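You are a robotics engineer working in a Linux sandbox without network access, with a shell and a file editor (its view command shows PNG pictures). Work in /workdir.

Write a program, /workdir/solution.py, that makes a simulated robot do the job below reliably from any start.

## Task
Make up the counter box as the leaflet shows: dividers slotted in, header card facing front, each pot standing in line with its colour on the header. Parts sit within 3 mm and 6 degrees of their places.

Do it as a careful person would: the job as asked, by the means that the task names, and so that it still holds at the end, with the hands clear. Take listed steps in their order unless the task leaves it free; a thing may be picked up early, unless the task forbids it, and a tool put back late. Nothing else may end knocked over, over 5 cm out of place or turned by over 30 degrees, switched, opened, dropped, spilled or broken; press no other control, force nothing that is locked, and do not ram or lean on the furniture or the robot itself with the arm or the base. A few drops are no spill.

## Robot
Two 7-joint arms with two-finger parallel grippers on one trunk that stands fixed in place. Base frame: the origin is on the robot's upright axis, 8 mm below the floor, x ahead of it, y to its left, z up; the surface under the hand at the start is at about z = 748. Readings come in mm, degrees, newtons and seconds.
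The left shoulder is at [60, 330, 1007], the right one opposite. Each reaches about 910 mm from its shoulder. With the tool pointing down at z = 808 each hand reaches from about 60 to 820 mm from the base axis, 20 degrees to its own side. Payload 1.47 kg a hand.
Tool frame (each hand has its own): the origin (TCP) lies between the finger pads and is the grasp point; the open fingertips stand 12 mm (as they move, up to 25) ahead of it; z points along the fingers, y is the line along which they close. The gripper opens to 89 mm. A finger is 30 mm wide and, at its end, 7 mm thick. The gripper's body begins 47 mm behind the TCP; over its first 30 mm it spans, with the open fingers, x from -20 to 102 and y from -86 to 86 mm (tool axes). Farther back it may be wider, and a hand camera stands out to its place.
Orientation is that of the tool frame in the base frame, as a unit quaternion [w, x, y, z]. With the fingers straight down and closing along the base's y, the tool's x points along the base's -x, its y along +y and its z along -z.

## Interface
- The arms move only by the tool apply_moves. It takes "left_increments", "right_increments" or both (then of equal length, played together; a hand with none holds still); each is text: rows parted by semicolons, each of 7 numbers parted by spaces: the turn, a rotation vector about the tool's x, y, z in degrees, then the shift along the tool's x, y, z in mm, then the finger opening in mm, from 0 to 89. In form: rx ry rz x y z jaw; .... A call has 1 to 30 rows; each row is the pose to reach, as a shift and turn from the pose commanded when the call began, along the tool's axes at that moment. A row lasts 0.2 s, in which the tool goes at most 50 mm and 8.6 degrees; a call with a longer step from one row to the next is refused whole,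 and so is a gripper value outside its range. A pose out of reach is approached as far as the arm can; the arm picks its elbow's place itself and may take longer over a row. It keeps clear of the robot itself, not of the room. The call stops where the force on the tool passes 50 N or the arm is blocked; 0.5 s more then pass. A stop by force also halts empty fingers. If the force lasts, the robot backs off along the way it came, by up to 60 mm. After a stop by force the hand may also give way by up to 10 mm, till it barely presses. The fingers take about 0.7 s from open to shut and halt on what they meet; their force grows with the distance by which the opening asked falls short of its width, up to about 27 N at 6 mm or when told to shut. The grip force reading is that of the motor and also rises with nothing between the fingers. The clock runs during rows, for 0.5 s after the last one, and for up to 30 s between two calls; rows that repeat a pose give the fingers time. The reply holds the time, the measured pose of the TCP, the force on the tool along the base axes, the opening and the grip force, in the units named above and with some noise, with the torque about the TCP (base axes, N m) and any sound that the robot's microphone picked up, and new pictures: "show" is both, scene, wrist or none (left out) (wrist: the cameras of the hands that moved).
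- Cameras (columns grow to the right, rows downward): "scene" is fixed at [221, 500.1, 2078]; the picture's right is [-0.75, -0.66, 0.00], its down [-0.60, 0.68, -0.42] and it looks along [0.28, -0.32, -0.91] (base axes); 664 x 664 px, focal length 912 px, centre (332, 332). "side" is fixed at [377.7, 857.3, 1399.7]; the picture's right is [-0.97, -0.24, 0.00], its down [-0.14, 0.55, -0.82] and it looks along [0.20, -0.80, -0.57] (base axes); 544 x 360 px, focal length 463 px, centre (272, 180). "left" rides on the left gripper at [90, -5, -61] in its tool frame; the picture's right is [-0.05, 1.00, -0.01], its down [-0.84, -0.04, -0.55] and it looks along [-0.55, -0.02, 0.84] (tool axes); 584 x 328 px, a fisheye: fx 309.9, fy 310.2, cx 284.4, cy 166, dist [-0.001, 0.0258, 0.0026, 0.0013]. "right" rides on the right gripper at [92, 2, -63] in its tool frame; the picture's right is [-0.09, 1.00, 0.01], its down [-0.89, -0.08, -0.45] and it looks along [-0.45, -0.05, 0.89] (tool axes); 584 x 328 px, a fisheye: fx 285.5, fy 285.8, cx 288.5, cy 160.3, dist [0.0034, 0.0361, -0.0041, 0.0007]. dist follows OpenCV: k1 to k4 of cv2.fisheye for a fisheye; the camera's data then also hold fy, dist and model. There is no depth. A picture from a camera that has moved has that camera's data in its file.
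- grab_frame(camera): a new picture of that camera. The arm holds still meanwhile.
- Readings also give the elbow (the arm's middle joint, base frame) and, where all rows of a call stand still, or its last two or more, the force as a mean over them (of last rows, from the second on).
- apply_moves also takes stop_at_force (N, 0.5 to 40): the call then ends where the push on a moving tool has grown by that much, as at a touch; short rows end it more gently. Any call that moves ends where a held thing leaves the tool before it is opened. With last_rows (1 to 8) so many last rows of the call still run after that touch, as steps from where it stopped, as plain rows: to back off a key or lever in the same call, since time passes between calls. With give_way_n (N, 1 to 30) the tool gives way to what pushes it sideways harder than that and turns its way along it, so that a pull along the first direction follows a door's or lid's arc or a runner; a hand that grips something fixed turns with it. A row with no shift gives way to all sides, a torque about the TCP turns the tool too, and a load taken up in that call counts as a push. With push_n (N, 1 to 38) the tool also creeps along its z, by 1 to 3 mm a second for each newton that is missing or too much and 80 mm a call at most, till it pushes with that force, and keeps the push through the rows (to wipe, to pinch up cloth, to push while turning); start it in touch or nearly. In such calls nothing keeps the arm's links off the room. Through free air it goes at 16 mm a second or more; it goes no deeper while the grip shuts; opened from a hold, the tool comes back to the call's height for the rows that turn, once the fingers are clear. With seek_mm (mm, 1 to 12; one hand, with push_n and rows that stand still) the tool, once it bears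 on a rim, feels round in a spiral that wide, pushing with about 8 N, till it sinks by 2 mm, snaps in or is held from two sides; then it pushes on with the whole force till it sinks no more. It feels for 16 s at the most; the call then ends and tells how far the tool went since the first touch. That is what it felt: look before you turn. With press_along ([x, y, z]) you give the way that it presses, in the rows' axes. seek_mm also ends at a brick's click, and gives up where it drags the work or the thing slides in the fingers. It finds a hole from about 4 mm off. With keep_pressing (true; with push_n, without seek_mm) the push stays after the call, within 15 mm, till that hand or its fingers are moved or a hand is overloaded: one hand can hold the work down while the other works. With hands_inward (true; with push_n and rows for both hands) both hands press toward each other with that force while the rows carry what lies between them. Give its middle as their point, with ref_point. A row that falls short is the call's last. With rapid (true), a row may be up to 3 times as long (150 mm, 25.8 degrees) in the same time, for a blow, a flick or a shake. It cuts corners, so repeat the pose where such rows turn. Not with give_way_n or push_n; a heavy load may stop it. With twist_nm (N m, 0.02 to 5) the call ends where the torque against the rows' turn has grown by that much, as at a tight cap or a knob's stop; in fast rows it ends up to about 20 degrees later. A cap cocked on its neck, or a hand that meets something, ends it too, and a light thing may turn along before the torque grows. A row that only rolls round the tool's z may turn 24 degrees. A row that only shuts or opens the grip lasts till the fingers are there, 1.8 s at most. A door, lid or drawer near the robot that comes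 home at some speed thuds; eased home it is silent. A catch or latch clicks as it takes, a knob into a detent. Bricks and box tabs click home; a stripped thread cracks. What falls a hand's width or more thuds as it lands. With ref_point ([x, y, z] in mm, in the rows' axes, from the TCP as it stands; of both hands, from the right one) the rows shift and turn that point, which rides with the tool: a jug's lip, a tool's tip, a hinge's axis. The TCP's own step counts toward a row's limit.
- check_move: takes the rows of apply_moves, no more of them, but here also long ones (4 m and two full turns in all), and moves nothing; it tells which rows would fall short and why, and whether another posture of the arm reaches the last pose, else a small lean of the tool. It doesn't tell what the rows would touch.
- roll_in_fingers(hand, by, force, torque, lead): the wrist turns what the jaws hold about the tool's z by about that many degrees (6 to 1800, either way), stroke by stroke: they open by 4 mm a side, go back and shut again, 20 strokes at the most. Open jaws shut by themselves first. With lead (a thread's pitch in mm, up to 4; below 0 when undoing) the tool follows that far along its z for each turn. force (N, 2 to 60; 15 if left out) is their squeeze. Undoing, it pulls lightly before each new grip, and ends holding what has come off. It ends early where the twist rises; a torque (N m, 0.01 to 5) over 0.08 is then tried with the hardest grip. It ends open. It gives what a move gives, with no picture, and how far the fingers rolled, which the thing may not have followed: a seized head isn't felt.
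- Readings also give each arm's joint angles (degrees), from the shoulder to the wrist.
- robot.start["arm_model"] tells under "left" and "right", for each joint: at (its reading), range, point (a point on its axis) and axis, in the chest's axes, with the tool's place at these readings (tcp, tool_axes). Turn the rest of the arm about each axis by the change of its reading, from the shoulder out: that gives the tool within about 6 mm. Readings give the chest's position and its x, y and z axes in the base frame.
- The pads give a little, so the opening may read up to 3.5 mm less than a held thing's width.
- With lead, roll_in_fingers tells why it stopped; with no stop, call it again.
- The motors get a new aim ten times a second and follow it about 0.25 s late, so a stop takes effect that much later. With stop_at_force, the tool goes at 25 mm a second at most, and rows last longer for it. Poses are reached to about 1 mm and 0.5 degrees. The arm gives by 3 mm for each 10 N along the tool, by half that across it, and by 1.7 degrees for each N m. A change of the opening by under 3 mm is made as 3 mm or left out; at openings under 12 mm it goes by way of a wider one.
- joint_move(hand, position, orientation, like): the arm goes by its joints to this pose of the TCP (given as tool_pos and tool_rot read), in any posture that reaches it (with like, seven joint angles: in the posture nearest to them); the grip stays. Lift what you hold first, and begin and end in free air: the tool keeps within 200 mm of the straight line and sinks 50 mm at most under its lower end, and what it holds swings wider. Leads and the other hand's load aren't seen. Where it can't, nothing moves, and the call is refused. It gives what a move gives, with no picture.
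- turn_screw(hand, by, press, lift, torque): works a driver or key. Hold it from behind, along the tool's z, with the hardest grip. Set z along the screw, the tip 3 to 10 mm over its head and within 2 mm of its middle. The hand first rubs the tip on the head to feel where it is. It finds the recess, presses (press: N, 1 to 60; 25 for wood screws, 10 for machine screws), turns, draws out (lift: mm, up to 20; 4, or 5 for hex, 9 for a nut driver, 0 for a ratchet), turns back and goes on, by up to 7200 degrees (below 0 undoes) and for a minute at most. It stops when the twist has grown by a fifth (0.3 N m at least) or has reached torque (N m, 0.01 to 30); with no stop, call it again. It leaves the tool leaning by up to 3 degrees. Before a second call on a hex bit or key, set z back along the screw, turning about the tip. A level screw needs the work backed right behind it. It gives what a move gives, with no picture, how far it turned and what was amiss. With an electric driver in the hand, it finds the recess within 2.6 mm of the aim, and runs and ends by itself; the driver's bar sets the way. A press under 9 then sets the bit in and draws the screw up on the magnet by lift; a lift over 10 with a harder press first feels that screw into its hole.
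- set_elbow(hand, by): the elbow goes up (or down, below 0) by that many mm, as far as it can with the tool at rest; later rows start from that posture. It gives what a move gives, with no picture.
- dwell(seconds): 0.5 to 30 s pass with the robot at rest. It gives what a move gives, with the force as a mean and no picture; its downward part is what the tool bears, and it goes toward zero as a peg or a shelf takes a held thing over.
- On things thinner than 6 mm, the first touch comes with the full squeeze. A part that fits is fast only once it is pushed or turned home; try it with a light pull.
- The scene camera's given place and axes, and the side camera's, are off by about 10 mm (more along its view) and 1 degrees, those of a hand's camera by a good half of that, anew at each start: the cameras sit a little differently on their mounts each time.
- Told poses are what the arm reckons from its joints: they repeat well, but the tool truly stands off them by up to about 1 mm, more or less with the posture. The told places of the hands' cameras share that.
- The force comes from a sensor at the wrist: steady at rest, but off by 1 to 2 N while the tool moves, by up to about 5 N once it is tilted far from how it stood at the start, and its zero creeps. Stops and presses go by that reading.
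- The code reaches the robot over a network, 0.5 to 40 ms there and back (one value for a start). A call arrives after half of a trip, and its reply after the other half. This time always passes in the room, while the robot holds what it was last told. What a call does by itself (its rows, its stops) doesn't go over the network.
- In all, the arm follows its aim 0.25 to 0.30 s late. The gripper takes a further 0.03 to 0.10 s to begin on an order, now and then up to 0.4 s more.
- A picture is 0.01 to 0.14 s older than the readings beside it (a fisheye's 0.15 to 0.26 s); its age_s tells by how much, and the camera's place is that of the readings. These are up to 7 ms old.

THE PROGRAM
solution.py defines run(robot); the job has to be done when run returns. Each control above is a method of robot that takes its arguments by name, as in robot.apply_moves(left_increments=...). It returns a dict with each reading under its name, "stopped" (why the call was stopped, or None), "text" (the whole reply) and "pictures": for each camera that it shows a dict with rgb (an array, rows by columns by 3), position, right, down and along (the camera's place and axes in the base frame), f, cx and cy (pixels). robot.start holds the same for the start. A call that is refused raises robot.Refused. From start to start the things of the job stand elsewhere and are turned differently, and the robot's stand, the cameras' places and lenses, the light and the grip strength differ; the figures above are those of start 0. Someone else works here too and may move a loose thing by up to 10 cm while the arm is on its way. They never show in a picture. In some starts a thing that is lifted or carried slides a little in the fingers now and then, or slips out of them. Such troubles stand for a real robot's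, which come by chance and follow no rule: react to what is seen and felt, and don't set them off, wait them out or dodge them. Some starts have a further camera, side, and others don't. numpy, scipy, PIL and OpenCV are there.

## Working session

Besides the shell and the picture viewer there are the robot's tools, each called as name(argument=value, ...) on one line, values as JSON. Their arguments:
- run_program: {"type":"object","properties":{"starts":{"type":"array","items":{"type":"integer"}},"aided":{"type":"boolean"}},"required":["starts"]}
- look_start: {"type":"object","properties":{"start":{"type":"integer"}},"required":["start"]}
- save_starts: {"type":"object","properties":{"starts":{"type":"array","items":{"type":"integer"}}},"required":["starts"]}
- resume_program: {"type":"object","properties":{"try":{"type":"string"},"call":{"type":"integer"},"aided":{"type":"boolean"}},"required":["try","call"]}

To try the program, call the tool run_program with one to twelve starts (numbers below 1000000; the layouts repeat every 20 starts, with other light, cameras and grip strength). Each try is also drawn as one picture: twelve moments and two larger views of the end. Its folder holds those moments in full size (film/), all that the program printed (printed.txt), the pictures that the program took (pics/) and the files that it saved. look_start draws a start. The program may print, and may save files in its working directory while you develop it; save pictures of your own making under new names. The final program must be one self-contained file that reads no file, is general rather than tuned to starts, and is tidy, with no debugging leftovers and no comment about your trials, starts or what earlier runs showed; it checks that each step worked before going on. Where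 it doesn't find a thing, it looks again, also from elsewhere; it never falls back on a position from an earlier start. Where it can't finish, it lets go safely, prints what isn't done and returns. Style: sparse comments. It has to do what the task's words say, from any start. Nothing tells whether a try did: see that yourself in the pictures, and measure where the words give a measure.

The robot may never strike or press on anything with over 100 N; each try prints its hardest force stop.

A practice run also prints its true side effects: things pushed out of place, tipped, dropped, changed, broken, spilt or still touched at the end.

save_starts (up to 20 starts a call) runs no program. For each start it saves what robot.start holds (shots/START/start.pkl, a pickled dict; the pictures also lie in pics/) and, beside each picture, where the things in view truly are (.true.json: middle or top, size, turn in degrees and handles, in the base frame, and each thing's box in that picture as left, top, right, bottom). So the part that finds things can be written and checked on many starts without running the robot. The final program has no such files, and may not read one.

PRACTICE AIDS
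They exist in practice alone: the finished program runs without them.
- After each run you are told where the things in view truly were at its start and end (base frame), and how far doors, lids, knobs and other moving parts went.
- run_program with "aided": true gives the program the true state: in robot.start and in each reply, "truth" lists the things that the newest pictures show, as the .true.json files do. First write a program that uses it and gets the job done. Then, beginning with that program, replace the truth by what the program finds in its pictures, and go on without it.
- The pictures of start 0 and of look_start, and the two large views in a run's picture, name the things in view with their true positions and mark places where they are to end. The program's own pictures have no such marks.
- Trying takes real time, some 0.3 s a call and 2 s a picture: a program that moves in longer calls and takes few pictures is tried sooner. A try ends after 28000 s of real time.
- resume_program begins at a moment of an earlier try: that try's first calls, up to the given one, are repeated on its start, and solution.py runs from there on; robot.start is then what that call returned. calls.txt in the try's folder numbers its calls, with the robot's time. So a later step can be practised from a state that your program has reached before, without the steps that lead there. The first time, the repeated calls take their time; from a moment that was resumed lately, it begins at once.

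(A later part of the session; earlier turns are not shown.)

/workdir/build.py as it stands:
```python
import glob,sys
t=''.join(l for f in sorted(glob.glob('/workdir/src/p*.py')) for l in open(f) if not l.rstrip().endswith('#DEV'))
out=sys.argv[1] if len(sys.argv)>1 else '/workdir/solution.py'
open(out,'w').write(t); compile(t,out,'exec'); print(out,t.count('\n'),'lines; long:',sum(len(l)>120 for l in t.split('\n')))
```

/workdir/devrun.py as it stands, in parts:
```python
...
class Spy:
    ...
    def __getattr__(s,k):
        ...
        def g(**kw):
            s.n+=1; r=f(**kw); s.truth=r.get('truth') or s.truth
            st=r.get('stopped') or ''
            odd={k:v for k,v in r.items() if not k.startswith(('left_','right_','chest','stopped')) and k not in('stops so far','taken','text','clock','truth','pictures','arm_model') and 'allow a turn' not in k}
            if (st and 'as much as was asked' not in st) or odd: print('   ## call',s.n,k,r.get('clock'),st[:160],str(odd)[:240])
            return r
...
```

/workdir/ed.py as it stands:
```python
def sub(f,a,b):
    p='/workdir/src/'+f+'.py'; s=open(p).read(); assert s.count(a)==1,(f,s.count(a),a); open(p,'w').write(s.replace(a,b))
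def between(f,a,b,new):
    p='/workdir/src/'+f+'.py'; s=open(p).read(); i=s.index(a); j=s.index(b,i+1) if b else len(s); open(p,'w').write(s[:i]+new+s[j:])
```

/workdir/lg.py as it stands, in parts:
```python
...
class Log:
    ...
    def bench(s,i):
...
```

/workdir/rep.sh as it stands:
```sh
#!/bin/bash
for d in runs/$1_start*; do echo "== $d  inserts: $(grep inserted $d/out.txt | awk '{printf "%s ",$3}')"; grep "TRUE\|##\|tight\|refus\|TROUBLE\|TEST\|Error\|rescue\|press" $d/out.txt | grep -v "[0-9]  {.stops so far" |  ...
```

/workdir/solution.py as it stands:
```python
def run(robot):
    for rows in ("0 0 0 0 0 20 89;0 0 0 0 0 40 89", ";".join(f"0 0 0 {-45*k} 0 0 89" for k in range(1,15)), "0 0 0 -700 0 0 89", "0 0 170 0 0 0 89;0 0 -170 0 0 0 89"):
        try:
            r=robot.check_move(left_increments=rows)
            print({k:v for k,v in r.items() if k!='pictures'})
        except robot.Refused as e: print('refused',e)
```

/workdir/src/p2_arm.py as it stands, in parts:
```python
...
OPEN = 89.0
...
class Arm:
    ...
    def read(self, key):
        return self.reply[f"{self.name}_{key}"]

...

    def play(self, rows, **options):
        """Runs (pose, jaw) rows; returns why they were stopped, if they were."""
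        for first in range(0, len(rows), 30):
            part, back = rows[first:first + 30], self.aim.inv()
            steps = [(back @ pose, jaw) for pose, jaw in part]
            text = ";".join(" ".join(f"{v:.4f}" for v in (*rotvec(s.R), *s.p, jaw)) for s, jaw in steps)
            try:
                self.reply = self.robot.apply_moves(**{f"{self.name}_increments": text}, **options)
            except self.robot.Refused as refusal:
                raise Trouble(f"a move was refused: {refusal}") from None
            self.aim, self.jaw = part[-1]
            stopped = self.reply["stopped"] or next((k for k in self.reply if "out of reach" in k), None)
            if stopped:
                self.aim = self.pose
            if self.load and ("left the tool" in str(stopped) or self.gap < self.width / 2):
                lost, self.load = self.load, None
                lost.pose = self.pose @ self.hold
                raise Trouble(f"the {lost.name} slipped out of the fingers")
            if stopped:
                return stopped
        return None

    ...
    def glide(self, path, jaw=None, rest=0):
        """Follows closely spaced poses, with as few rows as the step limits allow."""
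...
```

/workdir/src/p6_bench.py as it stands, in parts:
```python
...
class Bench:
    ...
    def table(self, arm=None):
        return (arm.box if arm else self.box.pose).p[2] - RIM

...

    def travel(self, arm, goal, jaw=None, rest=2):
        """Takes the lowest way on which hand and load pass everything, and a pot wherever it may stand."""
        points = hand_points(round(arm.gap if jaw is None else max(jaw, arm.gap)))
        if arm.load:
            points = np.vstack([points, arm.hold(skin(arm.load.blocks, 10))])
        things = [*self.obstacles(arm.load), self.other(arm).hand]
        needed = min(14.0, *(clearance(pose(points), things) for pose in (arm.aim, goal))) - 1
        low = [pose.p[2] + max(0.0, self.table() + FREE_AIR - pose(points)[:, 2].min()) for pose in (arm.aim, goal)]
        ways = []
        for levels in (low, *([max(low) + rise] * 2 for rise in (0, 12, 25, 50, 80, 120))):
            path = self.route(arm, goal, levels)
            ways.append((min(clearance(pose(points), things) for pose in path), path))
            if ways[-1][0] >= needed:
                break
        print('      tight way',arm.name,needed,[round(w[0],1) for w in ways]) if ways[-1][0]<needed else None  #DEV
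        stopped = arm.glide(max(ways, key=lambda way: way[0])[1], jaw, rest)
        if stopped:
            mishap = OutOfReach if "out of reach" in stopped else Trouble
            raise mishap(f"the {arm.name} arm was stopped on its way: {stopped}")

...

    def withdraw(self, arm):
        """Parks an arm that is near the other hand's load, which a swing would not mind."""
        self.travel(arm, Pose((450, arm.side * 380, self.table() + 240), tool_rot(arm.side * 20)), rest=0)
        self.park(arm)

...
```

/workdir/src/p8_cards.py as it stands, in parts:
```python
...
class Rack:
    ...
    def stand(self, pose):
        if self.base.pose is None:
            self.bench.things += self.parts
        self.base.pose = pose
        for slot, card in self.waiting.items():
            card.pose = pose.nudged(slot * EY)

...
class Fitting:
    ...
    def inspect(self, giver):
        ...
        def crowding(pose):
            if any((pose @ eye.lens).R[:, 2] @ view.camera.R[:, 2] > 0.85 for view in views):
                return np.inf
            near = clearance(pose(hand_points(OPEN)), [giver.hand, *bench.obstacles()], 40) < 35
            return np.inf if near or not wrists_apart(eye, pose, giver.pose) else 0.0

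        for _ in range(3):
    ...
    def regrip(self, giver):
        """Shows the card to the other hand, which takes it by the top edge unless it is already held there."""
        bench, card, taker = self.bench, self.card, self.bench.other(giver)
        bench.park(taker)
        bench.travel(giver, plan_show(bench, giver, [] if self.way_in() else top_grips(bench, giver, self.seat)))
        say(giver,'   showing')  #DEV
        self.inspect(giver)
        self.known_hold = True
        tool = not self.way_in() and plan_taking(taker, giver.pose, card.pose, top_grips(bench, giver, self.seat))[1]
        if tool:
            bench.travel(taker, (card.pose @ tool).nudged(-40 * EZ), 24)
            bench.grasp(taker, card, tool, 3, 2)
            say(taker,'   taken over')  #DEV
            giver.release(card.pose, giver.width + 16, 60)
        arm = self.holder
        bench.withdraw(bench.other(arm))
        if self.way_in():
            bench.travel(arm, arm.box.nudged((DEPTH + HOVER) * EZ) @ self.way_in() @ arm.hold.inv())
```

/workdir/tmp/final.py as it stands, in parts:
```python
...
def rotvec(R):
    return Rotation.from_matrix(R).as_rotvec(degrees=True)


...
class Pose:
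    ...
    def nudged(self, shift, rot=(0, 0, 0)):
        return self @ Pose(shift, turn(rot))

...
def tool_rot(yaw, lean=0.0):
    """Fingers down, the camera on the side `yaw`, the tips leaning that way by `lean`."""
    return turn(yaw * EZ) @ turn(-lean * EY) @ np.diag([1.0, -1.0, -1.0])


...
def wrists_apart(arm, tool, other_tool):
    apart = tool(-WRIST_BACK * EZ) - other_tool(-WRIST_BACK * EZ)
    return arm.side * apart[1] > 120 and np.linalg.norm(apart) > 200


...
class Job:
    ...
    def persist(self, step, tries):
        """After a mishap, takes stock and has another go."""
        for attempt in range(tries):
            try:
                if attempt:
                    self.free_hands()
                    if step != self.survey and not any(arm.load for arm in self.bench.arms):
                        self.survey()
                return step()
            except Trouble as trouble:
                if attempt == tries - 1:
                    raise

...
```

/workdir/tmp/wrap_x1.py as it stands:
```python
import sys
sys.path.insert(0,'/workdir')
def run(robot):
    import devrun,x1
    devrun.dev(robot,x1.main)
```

```bash
cd /workdir && cp -r src tmp/src_v2a && python - <<'E'
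from ed import *
sub('p2_arm','''    def play(self, rows, **options):
        """Runs (pose, jaw) rows; returns why they were stopped, if they were."""
        for first in range(0, len(rows), 30):
            part, back = rows[first:first + 30], self.aim.inv()
            steps = [(back @ pose, jaw) for pose, jaw in part]
            text = ";".join(" ".join(f"{v:.4f}" for v in (*rotvec(s.R), *s.p, jaw)) for s, jaw in steps)
            try:
                self.reply = self.robot.apply_moves(**{f"{self.name}_increments": text}, **options)
''','''    def increments(self, rows):
        steps = [(self.aim.inv() @ pose, jaw) for pose, jaw in rows]
        text = ";".join(" ".join(f"{v:.4f}" for v in (*rotvec(step.R), *step.p, jaw)) for step, jaw in steps)
        return {f"{self.name}_increments": text}

    def reaches(self, path):
        """Whether the arm can follow the path from the posture that it is in."""
        rows = [(pose, self.jaw) for pose in reversed(path[::-1 - len(path) // 30])]
        with suppress(self.robot.Refused):
            return "fall short" not in self.robot.check_move(**self.increments(rows))["text"]
        return False

    def play(self, rows, **options):
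        """Runs (pose, jaw) rows; returns why they were stopped, if they were."""
        for first in range(0, len(rows), 30):
            part = rows[first:first + 30]
            try:
                self.reply = self.robot.apply_moves(**self.increments(part), **options)
''')
sub('p6_bench','''    def travel(self, arm, goal, jaw=None, rest=2):
        """Takes the lowest way on which hand and load pass everything, and a pot wherever it may stand."""
''','''    def way(self, arm, goal, jaw):
        """The lowest way on which hand and load pass everything, and a pot wherever it may stand."""
''')
sub('p6_bench','''        stopped = arm.glide(max(ways, key=lambda way: way[0])[1], jaw, rest)
''','''        return max(ways, key=lambda way: way[0])[1]

    def travel(self, arm, goal, jaw=None, rest=2):
        stopped = arm.glide(self.way(arm, goal, jaw), jaw, rest)
''')
sub('p6_bench','''    def withdraw(self, arm):
        """Parks an arm that is near the other hand's load, which a swing would not mind."""
        self.travel(arm, Pose((450, arm.side * 380, self.table() + 240), tool_rot(arm.side * 20)), rest=0)
''','''    def wing(self, arm):
        return Pose((450, arm.side * 380, self.table() + 240), tool_rot(arm.side * 20))

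    def withdraw(self, arm):
        """Parks an arm that is near the other hand's load, which a swing would not mind."""
        self.travel(arm, self.wing(arm), rest=0)
''')
sub('p8_cards','''            return np.inf if near or not wrists_apart(eye, pose, giver.pose) else 0.0
''','''            if near or not wrists_apart(eye, pose, giver.pose):
                return np.inf
            return 0.0 if eye.reaches(bench.way(eye, pose, OPEN) + [bench.wing(eye)]) else np.inf
''')
sub('p8_cards','''            bench.travel(taker, (card.pose @ tool).nudged(-40 * EZ), 24)
''','''            ready = (card.pose @ tool).nudged(-40 * EZ)
            if not taker.reaches(bench.way(taker, ready, 24) + [card.pose @ tool]):
                print('   rescue: taker withdraws first')  #DEV
                bench.withdraw(taker)
            bench.travel(taker, ready, 24)
''')
sub('pz_main','''            except Trouble as trouble:
                print('TROUBLE',trouble)  #DEV
''','''            except (Trouble, ValueError):
                import sys,traceback; print('TROUBLE',sys.exc_info()[1]); isinstance(sys.exc_info()[1],Trouble) or traceback.print_exc(file=sys.stdout)  #DEV
''')
sub('pz_main','''        except Trouble as trouble:
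            print(f"Stopped''','''        except Exception as trouble:
            import sys,traceback; traceback.print_exc(file=sys.stdout)  #DEV
            print(f"Stopped''')
E
grep -n "refusal" src/p2_arm.py; sed -i 's/        except self.robot.Refused as refusal:\n            print/X/' src/p2_arm.py; python - <<'E'
from ed import *
sub('p2_arm','''        except self.robot.Refused as refusal:
            print('   swing refused',refusal)  #DEV
''','''        except self.robot.Refused:
            print('   swing refused')  #DEV
''')
s=open('/workdir/devrun.py').read()
s=s.replace("'arm_model') and","'arm_model','every row is in reach') and")
open('/workdir/devrun.py','w').write(s)
E
python build.py tmp/chk.py; python -m pyflakes tmp/chk.py 2>&1 | head
```

```text
130:            except self.robot.Refused as refusal:
131:                raise Trouble(f"a move was refused: {refusal}") from None
175:        except self.robot.Refused as refusal:
176:            print('   swing refused',refusal)  #DEV
tmp/chk.py 2489 lines; long: 0
python3.13: No module named pyflakes
```

```bash
cd /workdir && cp tmp/wrap_x1.py solution.py && echo '{"plan":{"long":[1],"header":[1]},"skip":[]}' > tmp/x1.json && python - <<'E'
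import json
json.dump({"plan":{"long":[1],"header":[1],"far":0.3,"push":0},"skip":[]},open('/workdir/tmp/x1.json','w'))
E
```

```text
(no output)
```

run_program(starts=[160,161,162,163,164,165,166,167], aided=true)

```text
start 160: the program ran to its end; ended at 1010 s after 698 calls; force stops 0; side effects: none; picture: runs/029_start160/film.png
truly, at the start (base frame, mm): long divider middle [744.0, 78.0, 773.0], turned 95.0 degrees; short divider middle [727.0, -124.0, 773.0], turned -180.0 degrees; short divider middle [727.0, -160.0, 773.0], turned -180.0 degrees; short divider middle [727.0, -196.0, 773.0], turned -180.0 degrees; short divider middle [727.0, -232.0, 773.0], turned 180.0 degrees; header card middle [815.0, 257.0, 817.0], turned -106.0 degrees; red bolt pot middle [672.0, 351.0, 777.0], turned -114.0 degrees; red bolt pot middle [629.0, -125.0, 777.0], turned -72.0 degrees; gold bolt pot middle [464.0, -139.0, 777.0], turned -39.0 degrees; gold bolt pot middle [503.0, 254.0, 777.0], turned 1.0 degrees; green bolt pot middle [587.0, 354.0, 777.0], turned 60.0 degrees; green bolt pot middle [679.0, 426.0, 777.0], turned 136.0 degrees; blue bolt pot middle [623.0, -215.0, 777.0], turned 116.0 degrees; blue bolt pot middle [651.0, 275.0, 777.0], turned 168.0 degrees; purple bolt pot middle [731.0, 248.0, 777.0], turned -164.0 degrees; purple bolt pot middle [550.0, -220.0, 777.0], turned -108.0 degrees
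truly, at the end (base frame, mm): long divider middle [612.0, 85.0, 774.0], turned 86.0 degrees; short divider middle [618.0, 164.0, 774.0], turned 176.0 degrees; short divider middle [614.0, 112.0, 774.0], turned 176.0 degrees; short divider middle [610.0, 59.0, 774.0], turned 176.0 degrees; short divider middle [605.0, 6.0, 774.0], turned 176.0 degrees; header card middle [672.0, 81.0, 818.0], turned -94.0 degrees; red bolt pot middle [647.0, 189.0, 784.0], turned -54.0 degrees; red bolt pot middle [593.0, 193.0, 784.0], turned -117.0 degrees; gold bolt pot middle [642.0, 137.0, 784.0], turned 6.0 degrees; gold bolt pot middle [589.0, 140.0, 784.0], turned -29.0 degrees; green bolt pot middle [638.0, 83.0, 784.0], turned -1.0 degrees; green bolt pot middle [586.0, 88.0, 784.0], turned 91.0 degrees; blue bolt pot middle [635.0, 30.0, 784.0], turned 115.0 degrees; blue bolt pot middle [582.0, 35.0, 784.0], turned 168.0 degrees; purple bolt pot middle [578.0, -18.0, 784.0], turned 107.0 degrees; purple bolt pot middle [630.0, -22.0, 784.0], turned -49.0 degrees
END ok GOOD long 0.4 short 0.5 head 0.9 pot 1.3 pots 10

start 161: the program ran to its end; ended at 1687 s after 1098 calls; force stops 0; side effects: none; picture: runs/029_start161/film.png
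truly, at the start (base frame, mm): long divider middle [748.0, 15.0, 764.0], turned 91.0 degrees; short divider middle [736.0, -184.0, 764.0], turned -170.0 degrees; short divider middle [742.0, -219.0, 764.0], turned -170.0 degrees; short divider middle [748.0, -255.0, 764.0], turned -170.0 degrees; short divider middle [755.0, -290.0, 764.0], turned -170.0 degrees; header card middle [822.0, 204.0, 808.0], turned -94.0 degrees; red bolt pot middle [673.0, 315.0, 768.0], turned -84.0 degrees; red bolt pot middle [645.0, -209.0, 768.0], turned -58.0 degrees; gold bolt pot middle [466.0, -109.0, 768.0], turned -26.0 degrees; gold bolt pot middle [603.0, 310.0, 768.0], turned 32.0 degrees; green bolt pot middle [460.0, 97.0, 768.0], turned 8.0 degrees; green bolt pot middle [741.0, 281.0, 768.0], turned -42.0 degrees; blue bolt pot middle [654.0, -304.0, 768.0], turned 103.0 degrees; blue bolt pot middle [558.0, 238.0, 768.0], turned 180.0 degrees; purple bolt pot middle [731.0, 205.0, 768.0], turned -174.0 degrees; purple bolt pot middle [542.0, -271.0, 768.0], turned -163.0 degrees
truly, at the end (base frame, mm): long divider middle [625.0, 3.0, 765.0], turned 88.0 degrees; short divider middle [628.0, 83.0, 765.0], turned 178.0 degrees; short divider middle [626.0, 30.0, 765.0], turned 178.0 degrees; short divider middle [624.0, -23.0, 765.0], turned 178.0 degrees; short divider middle [622.0, -76.0, 765.0], turned 178.0 degrees; header card middle [463.0, 78.0, 776.0], turned 36.0 degrees; red bolt pot middle [656.0, 109.0, 775.0], turned -24.0 degrees; red bolt pot middle [602.0, 110.0, 775.0], turned -88.0 degrees; gold bolt pot middle [654.0, 55.0, 775.0], turned -28.0 degrees; gold bolt pot middle [601.0, 58.0, 775.0], turned 32.0 degrees; green bolt pot middle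 [651.0, 4.0, 775.0], turned -53.0 degrees; green bolt pot middle [598.0, 4.0, 775.0], turned -132.0 degrees; blue bolt pot middle [649.0, -52.0, 775.0], turned 103.0 degrees; blue bolt pot middle [597.0, -49.0, 775.0], turned -177.0 degrees; purple bolt pot middle [648.0, -104.0, 775.0], turned 126.0 degrees; purple bolt pot middle [595.0, -102.0, 775.0], turned -103.0 degrees
END ok BAD long 0.5 short 0.1 head 237.1/91deg pot 1.6 pots 10

start 162: the program ran to its end; ended at 1742 s after 1126 calls; force stops 0; side effects: none; picture: runs/029_start162/film.png
truly, at the start (base frame, mm): long divider middle [806.0, 73.0, 772.0], turned 89.0 degrees; short divider middle [762.0, -208.0, 772.0], turned -176.0 degrees; short divider middle [764.0, -244.0, 772.0], turned -176.0 degrees; short divider middle [767.0, -280.0, 772.0], turned -176.0 degrees; short divider middle [770.0, -316.0, 772.0], turned -176.0 degrees; header card middle [916.0, 147.0, 816.0], turned -118.0 degrees; red bolt pot middle [666.0, 276.0, 776.0], turned -100.0 degrees; red bolt pot middle [655.0, -193.0, 776.0], turned -42.0 degrees; gold bolt pot middle [499.0, -145.0, 776.0], turned -91.0 degrees; gold bolt pot middle [513.0, 296.0, 776.0], turned 36.0 degrees; green bolt pot middle [494.0, 163.0, 776.0], turned 27.0 degrees; green bolt pot middle [731.0, 341.0, 776.0], turned -66.0 degrees; blue bolt pot middle [552.0, -187.0, 776.0], turned 99.0 degrees; blue bolt pot middle [598.0, 240.0, 776.0], turned 155.0 degrees; purple bolt pot middle [745.0, 211.0, 776.0], turned -60.0 degrees; purple bolt pot middle [467.0, -224.0, 776.0], turned -86.0 degrees
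truly, at the end (base frame, mm): long divider middle [645.0, 9.0, 773.0], turned -91.0 degrees; short divider middle [645.0, 89.0, 773.0], turned 179.0 degrees; short divider middle [645.0, 35.0, 773.0], turned 179.0 degrees; short divider middle [644.0, -18.0, 773.0], turned 179.0 degrees; short divider middle [644.0, -70.0, 773.0], turned 179.0 degrees; header card middle [404.0, 46.0, 748.0], turned 60.0 degrees; red bolt pot middle [620.0, 116.0, 783.0], turned -144.0 degrees; red bolt pot middle [672.0, 114.0, 783.0], turned 17.0 degrees; gold bolt pot middle [672.0, 62.0, 783.0], turned -31.0 degrees; gold bolt pot middle [619.0, 62.0, 783.0], turned -9.0 degrees; green bolt pot middle [675.0, 7.0, 783.0], turned 90.0 degrees; green bolt pot middle [618.0, 9.0, 783.0], turned -142.0 degrees; blue bolt pot middle [671.0, -44.0, 783.0], turned 99.0 degrees; blue bolt pot middle [618.0, -43.0, 783.0], turned 124.0 degrees; purple bolt pot middle [617.0, -97.0, 783.0], turned -104.0 degrees; purple bolt pot middle [670.0, -98.0, 783.0], turned -25.0 degrees
END ok BAD long 0.5 short 0.6 head 310.5/90deg pot 4.4 pots 10

start 163: the program ran to its end; ended at 2128 s after 1259 calls; force stops 0; side effects: none; picture: runs/029_start163/film.png
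truly, at the start (base frame, mm): long divider middle [754.0, -6.0, 770.0], turned 79.0 degrees; short divider middle [735.0, -224.0, 770.0], turned -175.0 degrees; short divider middle [737.0, -259.0, 770.0], turned -175.0 degrees; short divider middle [740.0, -295.0, 770.0], turned -175.0 degrees; short divider middle [743.0, -331.0, 770.0], turned -175.0 degrees; header card middle [839.0, 210.0, 813.0], turned -99.0 degrees; red bolt pot middle [689.0, 271.0, 774.0], turned -88.0 degrees; red bolt pot middle [636.0, -206.0, 774.0], turned -42.0 degrees; gold bolt pot middle [511.0, -91.0, 774.0], turned -30.0 degrees; gold bolt pot middle [520.0, 258.0, 774.0], turned 4.0 degrees; green bolt pot middle [586.0, 233.0, 774.0], turned 38.0 degrees; green bolt pot middle [758.0, 299.0, 774.0], turned 102.0 degrees; blue bolt pot middle [633.0, -315.0, 774.0], turned 147.0 degrees; blue bolt pot middle [678.0, 202.0, 774.0], turned 166.0 degrees; purple bolt pot middle [750.0, 218.0, 774.0], turned 132.0 degrees; purple bolt pot middle [518.0, -190.0, 774.0], turned -91.0 degrees
truly, at the end (base frame, mm): long divider middle [716.0, -4.0, 763.0], turned 84.0 degrees; short divider middle [735.0, -224.0, 770.0], turned -175.0 degrees; short divider middle [737.0, -259.0, 770.0], turned -175.0 degrees; short divider middle [740.0, -295.0, 770.0], turned -175.0 degrees; short divider middle [743.0, -331.0, 770.0], turned -175.0 degrees; header card middle [839.0, 210.0, 813.0], turned -99.0 degrees; red bolt pot middle [689.0, 271.0, 774.0], turned -88.0 degrees; red bolt pot middle [636.0, -206.0, 774.0], turned -42.0 degrees; gold bolt pot middle [511.0, -91.0, 774.0], turned -30.0 degrees; gold bolt pot middle [520.0, 258.0, 774.0], turned 4.0 degrees; green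 bolt pot middle [586.0, 233.0, 774.0], turned 38.0 degrees; green bolt pot middle [758.0, 299.0, 774.0], turned 102.0 degrees; blue bolt pot middle [633.0, -315.0, 774.0], turned 147.0 degrees; blue bolt pot middle [678.0, 202.0, 774.0], turned 166.0 degrees; purple bolt pot middle [750.0, 218.0, 774.0], turned 132.0 degrees; purple bolt pot middle [518.0, -190.0, 774.0], turned -91.0 degrees
END ok BAD long 274.3/23deg short 26.1 head 484.4/2deg pot 599.4 pots 10

start 164: the program ran to its end; ended at 377 s after 248 calls; force stops 0; side effects: none; picture: runs/029_start164/film.png
truly, at the start (base frame, mm): long divider middle [737.0, -149.0, 762.0], turned 75.0 degrees; short divider middle [742.0, -341.0, 762.0], turned 166.0 degrees; short divider middle [733.0, -375.0, 762.0], turned 166.0 degrees; short divider middle [724.0, -410.0, 762.0], turned 166.0 degrees; short divider middle [715.0, -445.0, 762.0], turned 166.0 degrees; header card middle [860.0, 37.0, 806.0], turned -70.0 degrees; red bolt pot middle [663.0, 178.0, 766.0], turned -92.0 degrees; red bolt pot middle [631.0, -318.0, 766.0], turned -76.0 degrees; gold bolt pot middle [425.0, -259.0, 766.0], turned -33.0 degrees; gold bolt pot middle [592.0, 200.0, 766.0], turned 47.0 degrees; green bolt pot middle [464.0, 73.0, 766.0], turned 135.0 degrees; green bolt pot middle [738.0, 197.0, 766.0], turned 88.0 degrees; blue bolt pot middle [622.0, -385.0, 766.0], turned 134.0 degrees; blue bolt pot middle [578.0, 120.0, 766.0], turned 139.0 degrees; purple bolt pot middle [752.0, 62.0, 766.0], turned -167.0 degrees; purple bolt pot middle [516.0, -384.0, 766.0], turned -113.0 degrees
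truly, at the end (base frame, mm): long divider middle [689.0, -128.0, 752.0], turned 85.0 degrees; short divider middle [742.0, -341.0, 762.0], turned 166.0 degrees; short divider middle [733.0, -375.0, 762.0], turned 166.0 degrees; short divider middle [724.0, -410.0, 762.0], turned 166.0 degrees; short divider middle [715.0, -445.0, 762.0], turned 166.0 degrees; header card middle [860.0, 37.0, 806.0], turned -70.0 degrees; red bolt pot middle [663.0, 178.0, 766.0], turned -92.0 degrees; red bolt pot middle [631.0, -318.0, 766.0], turned -76.0 degrees; gold bolt pot middle [425.0, -259.0, 766.0], turned -33.0 degrees; gold bolt pot middle [592.0, 200.0, 766.0], turned 47.0 degrees; green bolt pot middle [460.0, 74.0, 766.0], turned 137.0 degrees; green bolt pot middle [738.0, 197.0, 766.0], turned 88.0 degrees; blue bolt pot middle [622.0, -385.0, 766.0], turned 134.0 degrees; blue bolt pot middle [578.0, 120.0, 766.0], turned 139.0 degrees; purple bolt pot middle [752.0, 62.0, 766.0], turned -167.0 degrees; purple bolt pot middle [516.0, -384.0, 766.0], turned -113.0 degrees
END ok BAD long 267.9/45deg short 26.0 head 450.8/2deg pot 584.2 pots 10

start 165: the program ran to its end; ended at 1497 s after 1000 calls; force stops 0; side effects: none; picture: runs/029_start165/film.png
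truly, at the start (base frame, mm): long divider middle [717.0, 37.0, 772.0], turned 109.0 degrees; short divider middle [753.0, -156.0, 772.0], turned 175.0 degrees; short divider middle [750.0, -192.0, 772.0], turned 175.0 degrees; short divider middle [747.0, -228.0, 772.0], turned 175.0 degrees; short divider middle [744.0, -264.0, 772.0], turned 175.0 degrees; header card middle [742.0, 229.0, 815.0], turned -77.0 degrees; red bolt pot middle [594.0, 326.0, 776.0], turned -99.0 degrees; red bolt pot middle [618.0, -179.0, 776.0], turned 117.0 degrees; gold bolt pot middle [419.0, -79.0, 776.0], turned -3.0 degrees; gold bolt pot middle [413.0, 260.0, 776.0], turned 2.0 degrees; green bolt pot middle [451.0, 97.0, 776.0], turned 84.0 degrees; green bolt pot middle [662.0, 303.0, 776.0], turned 121.0 degrees; blue bolt pot middle [635.0, -242.0, 776.0], turned 130.0 degrees; blue bolt pot middle [559.0, 265.0, 776.0], turned -170.0 degrees; purple bolt pot middle [667.0, 247.0, 776.0], turned -163.0 degrees; purple bolt pot middle [520.0, -200.0, 776.0], turned -126.0 degrees
truly, at the end (base frame, mm): long divider middle [584.0, 23.0, 773.0], turned -86.0 degrees; short divider middle [580.0, 102.0, 773.0], turned -176.0 degrees; short divider middle [583.0, 50.0, 773.0], turned -176.0 degrees; short divider middle [586.0, -3.0, 773.0], turned -176.0 degrees; short divider middle [590.0, -56.0, 773.0], turned -176.0 degrees; header card middle [645.0, 28.0, 816.0], turned -86.0 degrees; red bolt pot middle [597.0, 123.0, 783.0], turned -62.0 degrees; red bolt pot middle [547.0, 124.0, 787.0], turned 178.0 degrees; gold bolt pot middle [608.0, 79.0, 783.0], turned -64.0 degrees; gold bolt pot middle [554.0, 74.0, 783.0], turned 2.0 degrees; green bolt pot middle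 [612.0, 26.0, 783.0], turned 85.0 degrees; green bolt pot middle [558.0, 21.0, 783.0], turned 47.0 degrees; blue bolt pot middle [561.0, -31.0, 783.0], turned 176.0 degrees; blue bolt pot middle [615.0, -27.0, 783.0], turned 130.0 degrees; purple bolt pot middle [565.0, -84.0, 783.0], turned 167.0 degrees; purple bolt pot middle [618.0, -80.0, 783.0], turned -157.0 degrees
END ok BAD long 0.8 short 0.6 head 1.2 pot 10.8/28deg pots 10

start 166: the program ran to its end; ended at 1692 s after 1183 calls; force stops 0; side effects: none; picture: runs/029_start166/film.png
truly, at the start (base frame, mm): long divider middle [725.0, -172.0, 769.0], turned 77.0 degrees; short divider middle [708.0, -391.0, 769.0], turned 172.0 degrees; short divider middle [704.0, -427.0, 769.0], turned 172.0 degrees; short divider middle [699.0, -463.0, 769.0], turned 172.0 degrees; short divider middle [694.0, -498.0, 769.0], turned 172.0 degrees; header card middle [842.0, 19.0, 812.0], turned -66.0 degrees; red bolt pot middle [662.0, 143.0, 773.0], turned -98.0 degrees; red bolt pot middle [600.0, -381.0, 773.0], turned -43.0 degrees; gold bolt pot middle [514.0, -368.0, 773.0], turned -6.0 degrees; gold bolt pot middle [438.0, 72.0, 773.0], turned 39.0 degrees; green bolt pot middle [516.0, 49.0, 773.0], turned 83.0 degrees; green bolt pot middle [726.0, 137.0, 773.0], turned 72.0 degrees; blue bolt pot middle [587.0, -444.0, 773.0], turned 120.0 degrees; blue bolt pot middle [568.0, 67.0, 773.0], turned -168.0 degrees; purple bolt pot middle [622.0, 56.0, 773.0], turned 72.0 degrees; purple bolt pot middle [509.0, -444.0, 773.0], turned -127.0 degrees
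truly, at the end (base frame, mm): long divider middle [592.0, -162.0, 770.0], turned -95.0 degrees; short divider middle [599.0, -82.0, 770.0], turned 175.0 degrees; short divider middle [594.0, -135.0, 770.0], turned 175.0 degrees; short divider middle [591.0, -188.0, 770.0], turned 175.0 degrees; short divider middle [585.0, -241.0, 770.0], turned 175.0 degrees; header card middle [773.0, 0.0, 765.0], turned -64.0 degrees; red bolt pot middle [629.0, -56.0, 780.0], turned -158.0 degrees; red bolt pot middle [575.0, -54.0, 780.0], turned -118.0 degrees; gold bolt pot middle [571.0, -106.0, 780.0], turned 18.0 degrees; gold bolt pot middle [623.0, -109.0, 780.0], turned 39.0 degrees; green bolt pot middle [619.0, -163.0, 780.0], turned 23.0 degrees; green bolt pot middle [566.0, -159.0, 780.0], turned 27.0 degrees; blue bolt pot middle [561.0, -213.0, 780.0], turned 136.0 degrees; blue bolt pot middle [614.0, -216.0, 780.0], turned -168.0 degrees; purple bolt pot middle [611.0, -268.0, 780.0], turned 13.0 degrees; purple bolt pot middle [557.0, -265.0, 780.0], turned -67.0 degrees
END ok BAD long 0.6 short 1.0 head 211.5/90deg pot 2.5 pots 10

start 167: the program ran to its end; ended at 1846 s after 1230 calls; force stops 0; side effects: none; picture: runs/029_start167/film.png
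truly, at the start (base frame, mm): long divider middle [749.0, -18.0, 767.0], turned 76.0 degrees; short divider middle [777.0, -198.0, 767.0], turned 163.0 degrees; short divider middle [767.0, -233.0, 767.0], turned 163.0 degrees; short divider middle [756.0, -267.0, 767.0], turned 163.0 degrees; short divider middle [746.0, -302.0, 767.0], turned 163.0 degrees; header card middle [827.0, 233.0, 810.0], turned -94.0 degrees; red bolt pot middle [620.0, 273.0, 771.0], turned -79.0 degrees; red bolt pot middle [648.0, -188.0, 771.0], turned -47.0 degrees; gold bolt pot middle [540.0, -183.0, 771.0], turned -60.0 degrees; gold bolt pot middle [421.0, 226.0, 771.0], turned 49.0 degrees; green bolt pot middle [476.0, 105.0, 771.0], turned -174.0 degrees; green bolt pot middle [606.0, 349.0, 771.0], turned 103.0 degrees; blue bolt pot middle [657.0, -281.0, 771.0], turned 142.0 degrees; blue bolt pot middle [615.0, 208.0, 771.0], turned 160.0 degrees; purple bolt pot middle [702.0, 232.0, 771.0], turned -139.0 degrees; purple bolt pot middle [600.0, -311.0, 771.0], turned -133.0 degrees
truly, at the end (base frame, mm): long divider middle [608.0, 1.0, 768.0], turned 95.0 degrees; short divider middle [600.0, 81.0, 768.0], turned -175.0 degrees; short divider middle [605.0, 28.0, 768.0], turned -174.0 degrees; short divider middle [610.0, -25.0, 768.0], turned -175.0 degrees; short divider middle [615.0, -77.0, 768.0], turned -175.0 degrees; header card middle [728.0, 229.0, 750.0], turned -89.0 degrees; red bolt pot middle [571.0, 106.0, 778.0], turned -125.0 degrees; red bolt pot middle [477.0, -9.0, 771.0], turned -31.0 degrees; gold bolt pot middle [470.0, 91.0, 771.0], turned 168.0 degrees; gold bolt pot middle [577.0, 52.0, 778.0], turned 49.0 degrees; green bolt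 pot middle [634.0, 3.0, 778.0], turned -120.0 degrees; green bolt pot middle [581.0, 0.0, 778.0], turned 147.0 degrees; blue bolt pot middle [639.0, -49.0, 778.0], turned 142.0 degrees; blue bolt pot middle [586.0, -53.0, 778.0], turned 144.0 degrees; purple bolt pot middle [591.0, -106.0, 778.0], turned -71.0 degrees; purple bolt pot middle [644.0, -102.0, 778.0], turned -73.0 degrees
END ok BAD long 0.9 short 0.4 head 237.9/85deg pot 147.8 pots 10
```

```bash
cd /workdir && for s in 160 161 162 165; do d=runs/029_start$s; echo "== $d"; grep "TRUE\|##\|tight\|TROUBLE\|TEST\|Error\|rescue\|pressed\|Stopped\|made up" $d/out.txt | grep -v "check_move\| pic " | uniq | cut -c1-130 | sed 's/^ *//;s/; the commanded.*//;s/stopped in //;s/ bolt pot//;s/apply_moves //' | head -48; done
```

```text
== runs/029_start160
TEST drop long divider 3 9
TROUBLE test drop
TRUE new long divider [762.  81. 770.] yaw 96.0 tilt 90 [768.0, 771.0] in box [150.   8. -27.]
rescue: card at [763.  81. 770.] 96 93
rescue plan right tips [-110.  -11.   22.] z [ 0.18  0.19 -0.96] (-15, 50, 38.0)
TRUE hold long divider [ 1.1 -0.3  0.3] tilt 87
TROUBLE the short divider slipped out of the fingers
## call 253 joint_move 371.4 stopped (right hand): the held thing left the tool
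TRUE hold green [-1.1 -0.4 -3.2] tilt 0
TEST drop header card 4 13
TROUBLE test drop
TRUE new header card [792. 228. 817.] yaw -99.0 tilt 1 [754.0, 879.0] in box [168. 157.  20.]
tight way left 6.283276534109405 [np.float64(3.9), np.float64(3.9), np.float64(4.1), np.float64(3.8), np.float64(4.8), np.fl
tight way left 6.487470538424759 [np.float64(4.1), np.float64(4.1), np.float64(4.3), np.float64(3.9), np.float64(4.8), np.fl
rescue: card at [793. 228. 816.] 81 1
rescue plan left tips [-27.  -2. 107.] z [ 0.24 -0.04 -0.97] (-15, 21, 3)
TRUE hold header card [-0.5 -0.2  0.2] tilt 30
The counter box is made up.
== runs/029_start161
TEST drop long divider 3 9
TROUBLE test drop
TRUE new long divider [706. -10. 763.] yaw 88.0 tilt 55 [739.0, 786.0] in box [ 82. -10. -26.]
rescue: card at [706. -10. 764.] 88 52
rescue push left [718.41 141.77 790.77] [ -0.69 -19.99   0.  ]
TRUE new long divider [705. -31. 761.] yaw 88.0 tilt 53 [739.0, 783.0] in box [ 82. -31. -28.]
rescue: card at [705. -31. 761.] 88 52
rescue plan right tips [-134.    3.   27.] z [ 0.38  0.05 -0.93] (30, 26, 3)
TRUE hold long divider [ -0.6  -0.6 -11.4] tilt 5
pressed -1.0 r t 470.8 F [-1.6, -0.9, 7.1] gap 0.0 slack 107 [20, 38, 4, 89, -4, 51, 28] 
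## call 339 510.2 row 5 (right hand): the held thing left the tool
TROUBLE the gold pot slipped out of the fingers
TRUE new gold [515. -68. 769.] yaw -28.0 tilt 0 [740.0, 798.0] in box [-107.  -75.  -20.]
TRUE hold blue [ 1.3  0.1 -3.5] tilt 1
TRUE hold green [ 1.   0.7 -3.3] tilt 0
TRUE hold green [ 2.6 -0.1 -1.1] tilt 0
TEST drop header card 5 14
TROUBLE test drop
TRUE new header card [732. 189. 774.] yaw -82.0 tilt 80 [739.0, 809.0] in box [100. 190. -15.]
tight way left 7.581419479022429 [np.float64(5.4), np.float64(5.4), np.float64(5.5), np.float64(6.3), np.float64(7.1), np.fl
rescue: card at [731. 189. 774.] 98 80
rescue plan right tips [ 62.   1. 111.] z [ 0.84  0.3  -0.45] (15, 21, 3)
TRUE hold header card [ 3.8  0.3 -6.5] tilt 26
TROUBLE no hand has the header card by its top edge
Stopped: no hand has the header card by its top edge. Not done: the header card, the last check of the pots.
== runs/029_start162
TROUBLE the fingers missed the long divider
TRUE new long divider [798.  75. 772.] yaw 88.0 tilt 0 [753.0, 791.0] in box [153.  67. -24.]
TEST drop long divider 3 10
TROUBLE test drop
TRUE new long divider [761.  78. 765.] yaw 82.0 tilt 118 [747.0, 783.0] in box [116.  70. -31.]
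rescue: card at [761.  78. 766.] 82 121
rescue plan left tips [81.  6. 19.] z [ 0.48 -0.2  -0.86] (0, 50, 38.0)
TRUE hold long divider [-0.  -0.1 -0.2] tilt 57
pressed -0.1 r t 508.4 F [-0.8, 0.4, 0.4] gap 0.0 slack 83 [21, 42, 4, 81, -3, 56, 26] row 5 (right hand): the force
TEST drop header card 13 13
TROUBLE test drop
TRUE new header card [719.  17. 790.] yaw -91.0 tilt 48 [747.0, 833.0] in box [75.  8. -6.]
rescue: card at [719.  17. 789.] 89 49
rescue plan right tips [ -9.   0. 110.] z [ 0.73 -0.27 -0.63] (0, 16, 3)
TRUE hold header card [ 0.6 -0.3  0.9] tilt 2
TROUBLE no hand has the header card by its top edge
Stopped: no hand has the header card by its top edge. Not done: the header card, the last check of the pots.
== runs/029_start165
TEST drop long divider 5 9
TROUBLE test drop
TRUE new long divider [666.  33. 775.] yaw 96.0 tilt 43 [747.0, 803.0] in box [ 82.   4. -21.]
rescue: card at [666.  33. 775.] 96 44
rescue plan left tips [135.  -2.  36.] z [ 0.23 -0.61 -0.76] (30, 26, 3)
TROUBLE the fingers missed the long divider
rescue: card at [666.  32. 774.] 95 44
rescue plan left tips [135.  -2.  36.] z [ 0.22 -0.62 -0.76] (30, 26, 3)
TROUBLE the fingers missed the long divider
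TRUE new long divider [670.  25. 766.] yaw 94.0 tilt 95 [759.0, 772.0] in box [ 85.  -4. -30.]
rescue: card at [672.  25. 761.] 94 119
rescue push right [ 682.07 -125.02  773.  ] [-3.89 59.87  0.  ]
TRUE new long divider [665.  90. 766.] yaw 94.0 tilt 106 [760.0, 773.0] in box [ 84.  61. -30.]
rescue: card at [667.  91. 763.] 94 124
rescue plan left tips [95.  6. 21.] z [ 0.33 -0.15 -0.93] (15, 50, 38.0)
TRUE hold long divider [-0.1 -6.3 -1.6] tilt 72
TRUE new red [ 587. -229.  776.] yaw 117.0 tilt 0 [747.0, 805.0] in box [ -14. -252.  -20.]
pressed -0.6 r t 716.0 F [-2.6, -0.3, 8.0] gap 0.0 slack 126 [24, 34, 4, 95, -3, 50, 25] 
TROUBLE the red pot is not where it was
TRUE hold gold [-2.7 -0.5 -2.6] tilt 0
TRUE hold purple [-2.4 -0.  -1.4] tilt 0
TRUE hold green [-2.3 -0.8 -1.8] tilt 0
TEST drop header card 3 14
TROUBLE test drop
TRUE new header card [814. 244. 759.] yaw -77.0 tilt 100 [747.0, 771.0] in box [242. 206. -37.]
rescue: card at [815. 244. 759.] 103 101
rescue plan left tips [115.  -1.   7.] z [ 0.65  0.42 -0.63] (-30, 26, 3)
TRUE new header card [496.  51. 939.] yaw 30.0 tilt 89 [936.0, 942.0] in box [-87.  33. 143.]
TRUE new red [547. 124. 787.] yaw 178.0 tilt 28 [750.0, 825.0] in box [-32. 103.  -9.]
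TROUBLE the red pot is not seen standing in its cell
Stopped: the red pot is not seen standing in its cell. Not done: the last check of the pots.
```

```bash
cd /workdir && for s in 163 164 166 167; do d=runs/029_start$s; echo "== $d"; grep "TRUE new\|##\|TROUBLE\|TEST\|Error\|rescue\|Stopped\|made up" $d/out.txt | grep -v "check_move\| pic " | uniq | cut -c1-120 | sed 's/^ *//;s/; the commanded.*//;s/stopped in //;s/ bolt pot//;s/apply_moves //' | head -26; done; echo; grep -A60 "TEST drop header" runs/029_start162/out.txt | grep -v "views_round\|overview" | cut -c1-200 | tail -38; tail -30 runs/029_start165/out.txt | cut -c1-150
```

```text
== runs/029_start163
TEST drop long divider 4 8
TROUBLE test drop
TRUE new long divider [716.  -4. 763.] yaw 84.0 tilt 23 [745.0, 781.0] in box [ 78.   9. -31.]
rescue: card at [717.  -4. 762.] 84 23
rescue push right [ 719.83 -156.73  779.75] [ 4.15 39.78  0.  ]
rescue: card at [717.  -4. 763.] 84 23
rescue push right [ 719.77 -156.58  780.42] [ 4.19 39.78  0.  ]
rescue: card at [717.  -4. 762.] 84 23
rescue push right [ 719.85 -156.82  780.23] [ 4.18 39.78  0.  ]
rescue: card at [716.  -4. 762.] 84 22
rescue push right [ 719.58 -156.78  780.33] [ 4.18 39.78  0.  ]
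TROUBLE the long divider cannot be picked up where it lies
rescue: card at [717.  -4. 763.] 84 23
rescue push right [ 719.83 -156.56  780.09] [ 4.16 39.78  0.  ]
rescue: card at [717.  -4. 762.] 84 23
rescue push right [ 719.94 -156.83  779.87] [ 4.16 39.78  0.  ]
rescue: card at [716.  -4. 762.] 84 22
rescue push right [ 719.66 -156.82  779.89] [ 4.17 39.78  0.  ]
rescue: card at [716.  -4. 763.] 84 22
rescue push right [ 719.43 -156.81  780.98] [ 4.18 39.78  0.  ]
TROUBLE the long divider cannot be picked up where it lies
rescue: card at [717.  -4. 763.] 84 23
rescue push right [ 719.94 -156.85  779.85] [ 4.16 39.78  0.  ]
rescue: card at [716.  -4. 763.] 84 22
rescue push right [ 719.28 -156.69  780.71] [ 4.22 39.78  0.  ]
rescue: card at [716.  -4. 763.] 84 22
== runs/029_start164
TEST drop long divider 5 9
TROUBLE test drop
TRUE new long divider [ 694. -128.  757.] yaw 82.0 tilt 12 [737.0, 778.0] in box [ 80. -23. -30.]
rescue: card at [567. -78. 768.] 87 10
rescue plan left tips [-27.   1.  24.] z [-0.1  -0.28 -0.96] (15, 21, 3)
TRUE new long divider [ 689. -128.  752.] yaw 85.0 tilt 45 [737.0, 767.0] in box [ 75. -23. -35.]
TROUBLE the long divider is not seen in the hand
Stopped: the long divider is not seen in the hand. Not done: the long divider, short divider 1, short divider 2, short d
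== runs/029_start166
TEST drop long divider 4 9
TROUBLE test drop
TRUE new long divider [ 674. -165.  763.] yaw 81.0 tilt 15 [744.0, 781.0] in box [ 81.   3. -30.]
rescue: card at [ 675. -166.  762.] 81 17
rescue plan left tips [135.  -1.  37.] z [-0.09 -0.7  -0.7 ] (15, 21, 3)
## call 333 476.1 row 6 (right hand): the held thing left the tool
TROUBLE the gold pot slipped out of the fingers
TRUE new gold [ 534. -286.  822.] yaw -6.0 tilt 0 [793.0, 851.0] in box [ -48. -130.   29.]
TRUE new gold [ 538. -282.  822.] yaw -7.0 tilt 13 [788.0, 856.0] in box [ -44. -126.   29.]
TROUBLE the purple pot met something on its way down
## call 506 702.9 row 10 (right hand): the held thing left the tool
TROUBLE the purple pot slipped out of the fingers
TRUE new gold [ 414. -412.  762.] yaw -44.0 tilt 89 [735.0, 790.0] in box [-156. -266.  -31.]
TRUE new purple [494.  -1. 762.] yaw -91.0 tilt 89 [736.0, 789.0] in box [-113.  151.  -31.]
rescue plan purple pot [495.  -2. 761.] axis [0.99 0.03 0.16] left 2.7 slant 60 jaw 58 tips [ 7.  2. 38.] z [-0.36 -0
TRUE new purple [427.   4. 773.] yaw -112.0 tilt 0 [744.0, 802.0] in box [-180.  150.  -20.]
rescue plan gold pot [ 413. -413.  764.] axis [0.69 0.72 0.09] right 2.1 slant 60 jaw 58 tips [ 8.  0. 26.] z [-0.3  
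TRUE new gold [427.   4. 773.] yaw -42.0 tilt 0 [744.0, 802.0] in box [-180.  150.  -20.]
TEST drop header card 3 21
TROUBLE test drop
TRUE new header card [773.   0. 765.] yaw -64.0 tilt 90 [764.0, 767.0] in box [165. 176. -28.]
rescue: card at [773.  -0. 765.] 116 90
TROUBLE no hand can get at the header card
rescue: card at [773.  -0. 765.] 116 90
TROUBLE no hand can get at the header card
rescue: card at [773.   0. 765.] 116 90
== runs/029_start167
TEST drop long divider 3 8
TROUBLE test drop
TRUE new long divider [766. -23. 763.] yaw 77.0 tilt 90 [762.0, 765.0] in box [156. -41. -29.]
rescue: card at [767. -23. 764.] 77 91
rescue plan right tips [-81.  -3.  19.] z [ 0.06  0.34 -0.94] (0, 50, 38.0)
TRUE new short divider [612. -76. 844.] yaw -175.0 tilt 0 [825.0, 863.0] in box [ -3. -79.  52.]
## call 425 603.0 row 5 (left hand): the held thing left the tool
TROUBLE the purple pot slipped out of the fingers
TRUE new purple [735. 165. 760.] yaw -120.0 tilt 89 [735.0, 786.0] in box [142. 149. -32.]
rescue plan purple pot [737. 163. 757.] axis [ 0.86 -0.47  0.2 ] left 11.7 slant 105 jaw 58 tips [ 8.  2. 44.] z [ 0.
TRUE new purple [477. -11. 760.] yaw 149.0 tilt 89 [734.0, 786.0] in box [-131.   -2.  -32.]
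rescue plan purple pot [478.  -9. 760.] axis [-0.5  -0.86  0.09] left 2.1 slant 60 jaw 58 tips [ 7.  2. 26.] z [ 0.21
TRUE new purple [446.  45. 771.] yaw -119.0 tilt 0 [742.0, 800.0] in box [-157.   57.  -21.]
TROUBLE the purple pot is not where it was
TEST drop header card 4 15
TROUBLE test drop
TRUE new header card [728. 229. 750.] yaw -89.0 tilt 85 [742.0, 758.0] in box [141. 214. -42.]
rescue: card at [728. 230. 751.] 91 84
rescue plan red pot [624. 111. 779.] axis [0. 0. 1.] left 4.6 slant 0 jaw 58 tips [ 0.  0. 46.] z [ 0.  0. -1.] rest 
TRUE new red [477.  -9. 771.] yaw -31.0 tilt 0 [742.0, 800.0] in box [-131.    0.  -21.]
rescue: card at [728. 229. 750.] 91 84
rescue plan gold pot [628.  57. 779.] axis [0. 0. 1.] left 4.8 slant -15 jaw 58 tips [-1. -1. 46.] z [-0.18 -0.18 -0.
TRUE new gold [470.  91. 771.] yaw 168.0 tilt 0 [742.0, 800.0] in box [-129.  100.  -21.]
rescue: card at [728. 229. 751.] 91 84
TROUBLE no hand can get at the header card
rescue: card at [728. 229. 751.] 91 84

      match red 4 [(0, 0.0), (874, 0.58)] [ 912. -156.  815.] 67
      match gold 4 [(2060, 0.37), (2034, 0.45)] [667.  62. 783.] 0
      match gold 4 [(2061, 0.37), (2016, 0.45)] [667.  62. 783.] 0
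      match gold 4 [(2060, 0.37), (2713, 0.6)] [620.  62. 808.] 5
      match gold 2 [(261, 0.41), (-166, -0.53)] [ 893. -323.  776.] 0
      match green 4 [(992, 0.18), (1218, 0.27)] [671.   9. 770.] 2
      match green 4 [(663, 0.12), (617, 0.14)] [670.  10. 783.] 0
      match green 4 [(184, 0.37), (617, 0.56)] [ 911. -193.  808.] 86
      match green 4 [(884, 0.16), (768, 0.17)] [670.   9. 783.] 0
      match green 3 [(102, 0.19), (138, 0.48)] [ 919. -345.  827.] 117
      match blue 4 [(1527, 0.28), (1730, 0.38)] [671. -47. 775.] 8
      match blue 4 [(1525, 0.28), (1797, 0.4)] [671. -48. 774.] 9
      match blue 1 [(-1235, -0.87)] [ 331. -131.  776.] 0
      match blue 1 [(-1201, -0.86)] [ 335. -192.  776.] 0
      match blue 4 [(540, 0.5), (801, 0.54)] [ 910. -217.  802.] 66
      match blue 4 [(1526, 0.28), (2824, 0.63)] [618. -43. 799.] 3
      match blue 1 [(-897, -0.65)] [ 323. -202.  776.] 0
      match purple 4 [(1379, 0.27), (1970, 0.49)] [ 670. -108.  778.] 22
      match purple 4 [(652, 0.12), (1050, 0.24)] [ 669. -110.  771.] 20
      match purple 1 [(-238, -0.3)] [ 613. -105.  776.] 0
      match purple 4 [(1379, 0.27), (1713, 0.48)] [ 618. -104.  805.] 18
      match purple 4 [(242, 0.23), (371, 0.45)] [ 909. -239.  795.] 63
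      match purple 2 [(202, 0.35), (-69, -0.32)] [ 893. -400.  776.] 0
      upturned [ 847. -378.  805.] 0.23
      upturned [ 848. -339.  805.] 0.2
      upturned [ 847. -303.  805.] 0.19
      upturned [ 848. -256.  805.] 0.17
      upturned [ 583. -452.  805.] 0.15
      upturned [ 847. -139.  805.] 0.18
      upturned [ 847. -400.  805.] 0.15
      upturned [ 592. -388.  805.] 0.12
      upturned [841. -43. 805.] 0.12
      match red 4 [(2310, 0.41), (2480, 0.55)] [671. 119. 777.] 15
      match red 4 [(2512, 0.47), (2793, 0.65)] [672. 118. 777.] 12
      match red 4 [(0, 0.0), (1243, 0.67)] [ 913. -156.  816.] 58
      match gold 4 [(2060, 0.37), (2034, 0.45)] [667.  62. 783.] 0
      match gold 4 [(2061, 0.37), (2016, 0.45)] [667.  62. 783.] 0
      match gold 4 [(2060, 0.37), (1891, 0.42)] [667.  62. 783.] 0
   pic 205 overview l call 959 t 1436.1 [-31, -14, 27, 140, 34, 13, -32]
   pic 206 overview l call 962 t 1438.9 [7, -42, 0, 155, -3, 35, 5]
   pic 207 views_round r call 967 t 1446.4 [96, 45, -45, 90, -31, 68, 113]
   pic 208 views_round r call 971 t 1451.3 [1, 6, 32, 123, -29, 21, 37]
   pic 209 views_round r call 974 t 1456.5 [-22, 19, 32, 118, 71, 49, -124]
   pic 210 overview r call 978 t 1461.6 [83, 18, -57, 125, 55, -7, -30]
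   pic 211 overview r call 981 t 1466.1 [-42, -7, 44, 134, 21, 8, -16]
   pic 212 overview r call 984 t 1469.3 [12, -33, 0, 151, -7, 30, 12]
   pic 213 views_round l call 989 t 1482.0 [-23, 18, 29, 120, 71, 51, -127]
   pic 214 views_round l call 993 t 1487.9 [-3, 3, 32, 129, -25, 17, 32]
   pic 215 views_round l call 996 t 1491.7 [75, 32, -18, 98, -51, 74, 126]
      lock left (112, array([-0.51, -0.62, -0.36]), array([ 0.08, -0.14,  0.08]))
      lock left (148, array([-0.03, -0.55,  0.09]), array([-0.06,  0.03,  0.02]))
      lock left (94, array([-0.52, -1.03,  0.  ]), array([-0.23,  0.04, -0.09]))
      placed red pot
TROUBLE the red pot is not seen standing in its cell
Traceback (most recent call last):
  File "/workdir/src/pz_main.py", line 72, in run
    self.persist(*steps[0][1:])
    ~~~~~~~~~~~~^^^^^^^^^^^^^^^
  File "/workdir/src/pz_main.py", line 41, in persist
    return step()
  File "/workdir/src/p9_pots.py", line 198, in fill
    untidy = [pot for pot in self.all if self.offset(views, pot, boxes) > NEAT + 0.5]
                                         ~~~~~~~~~~~^^^^^^^^^^^^^^^^^^^
  File "/workdir/src/p9_pots.py", line 113, in offset
    raise Trouble(f"the {pot.name} is not seen standing in its cell")
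exp.Trouble: the red pot is not seen standing in its cell
Stopped: the red pot is not seen standing in its cell. Not done: the last check of the pots.
END ok BAD long 0.8 short 0.6 head 1.2 pot 10.8/28deg pots 10
```

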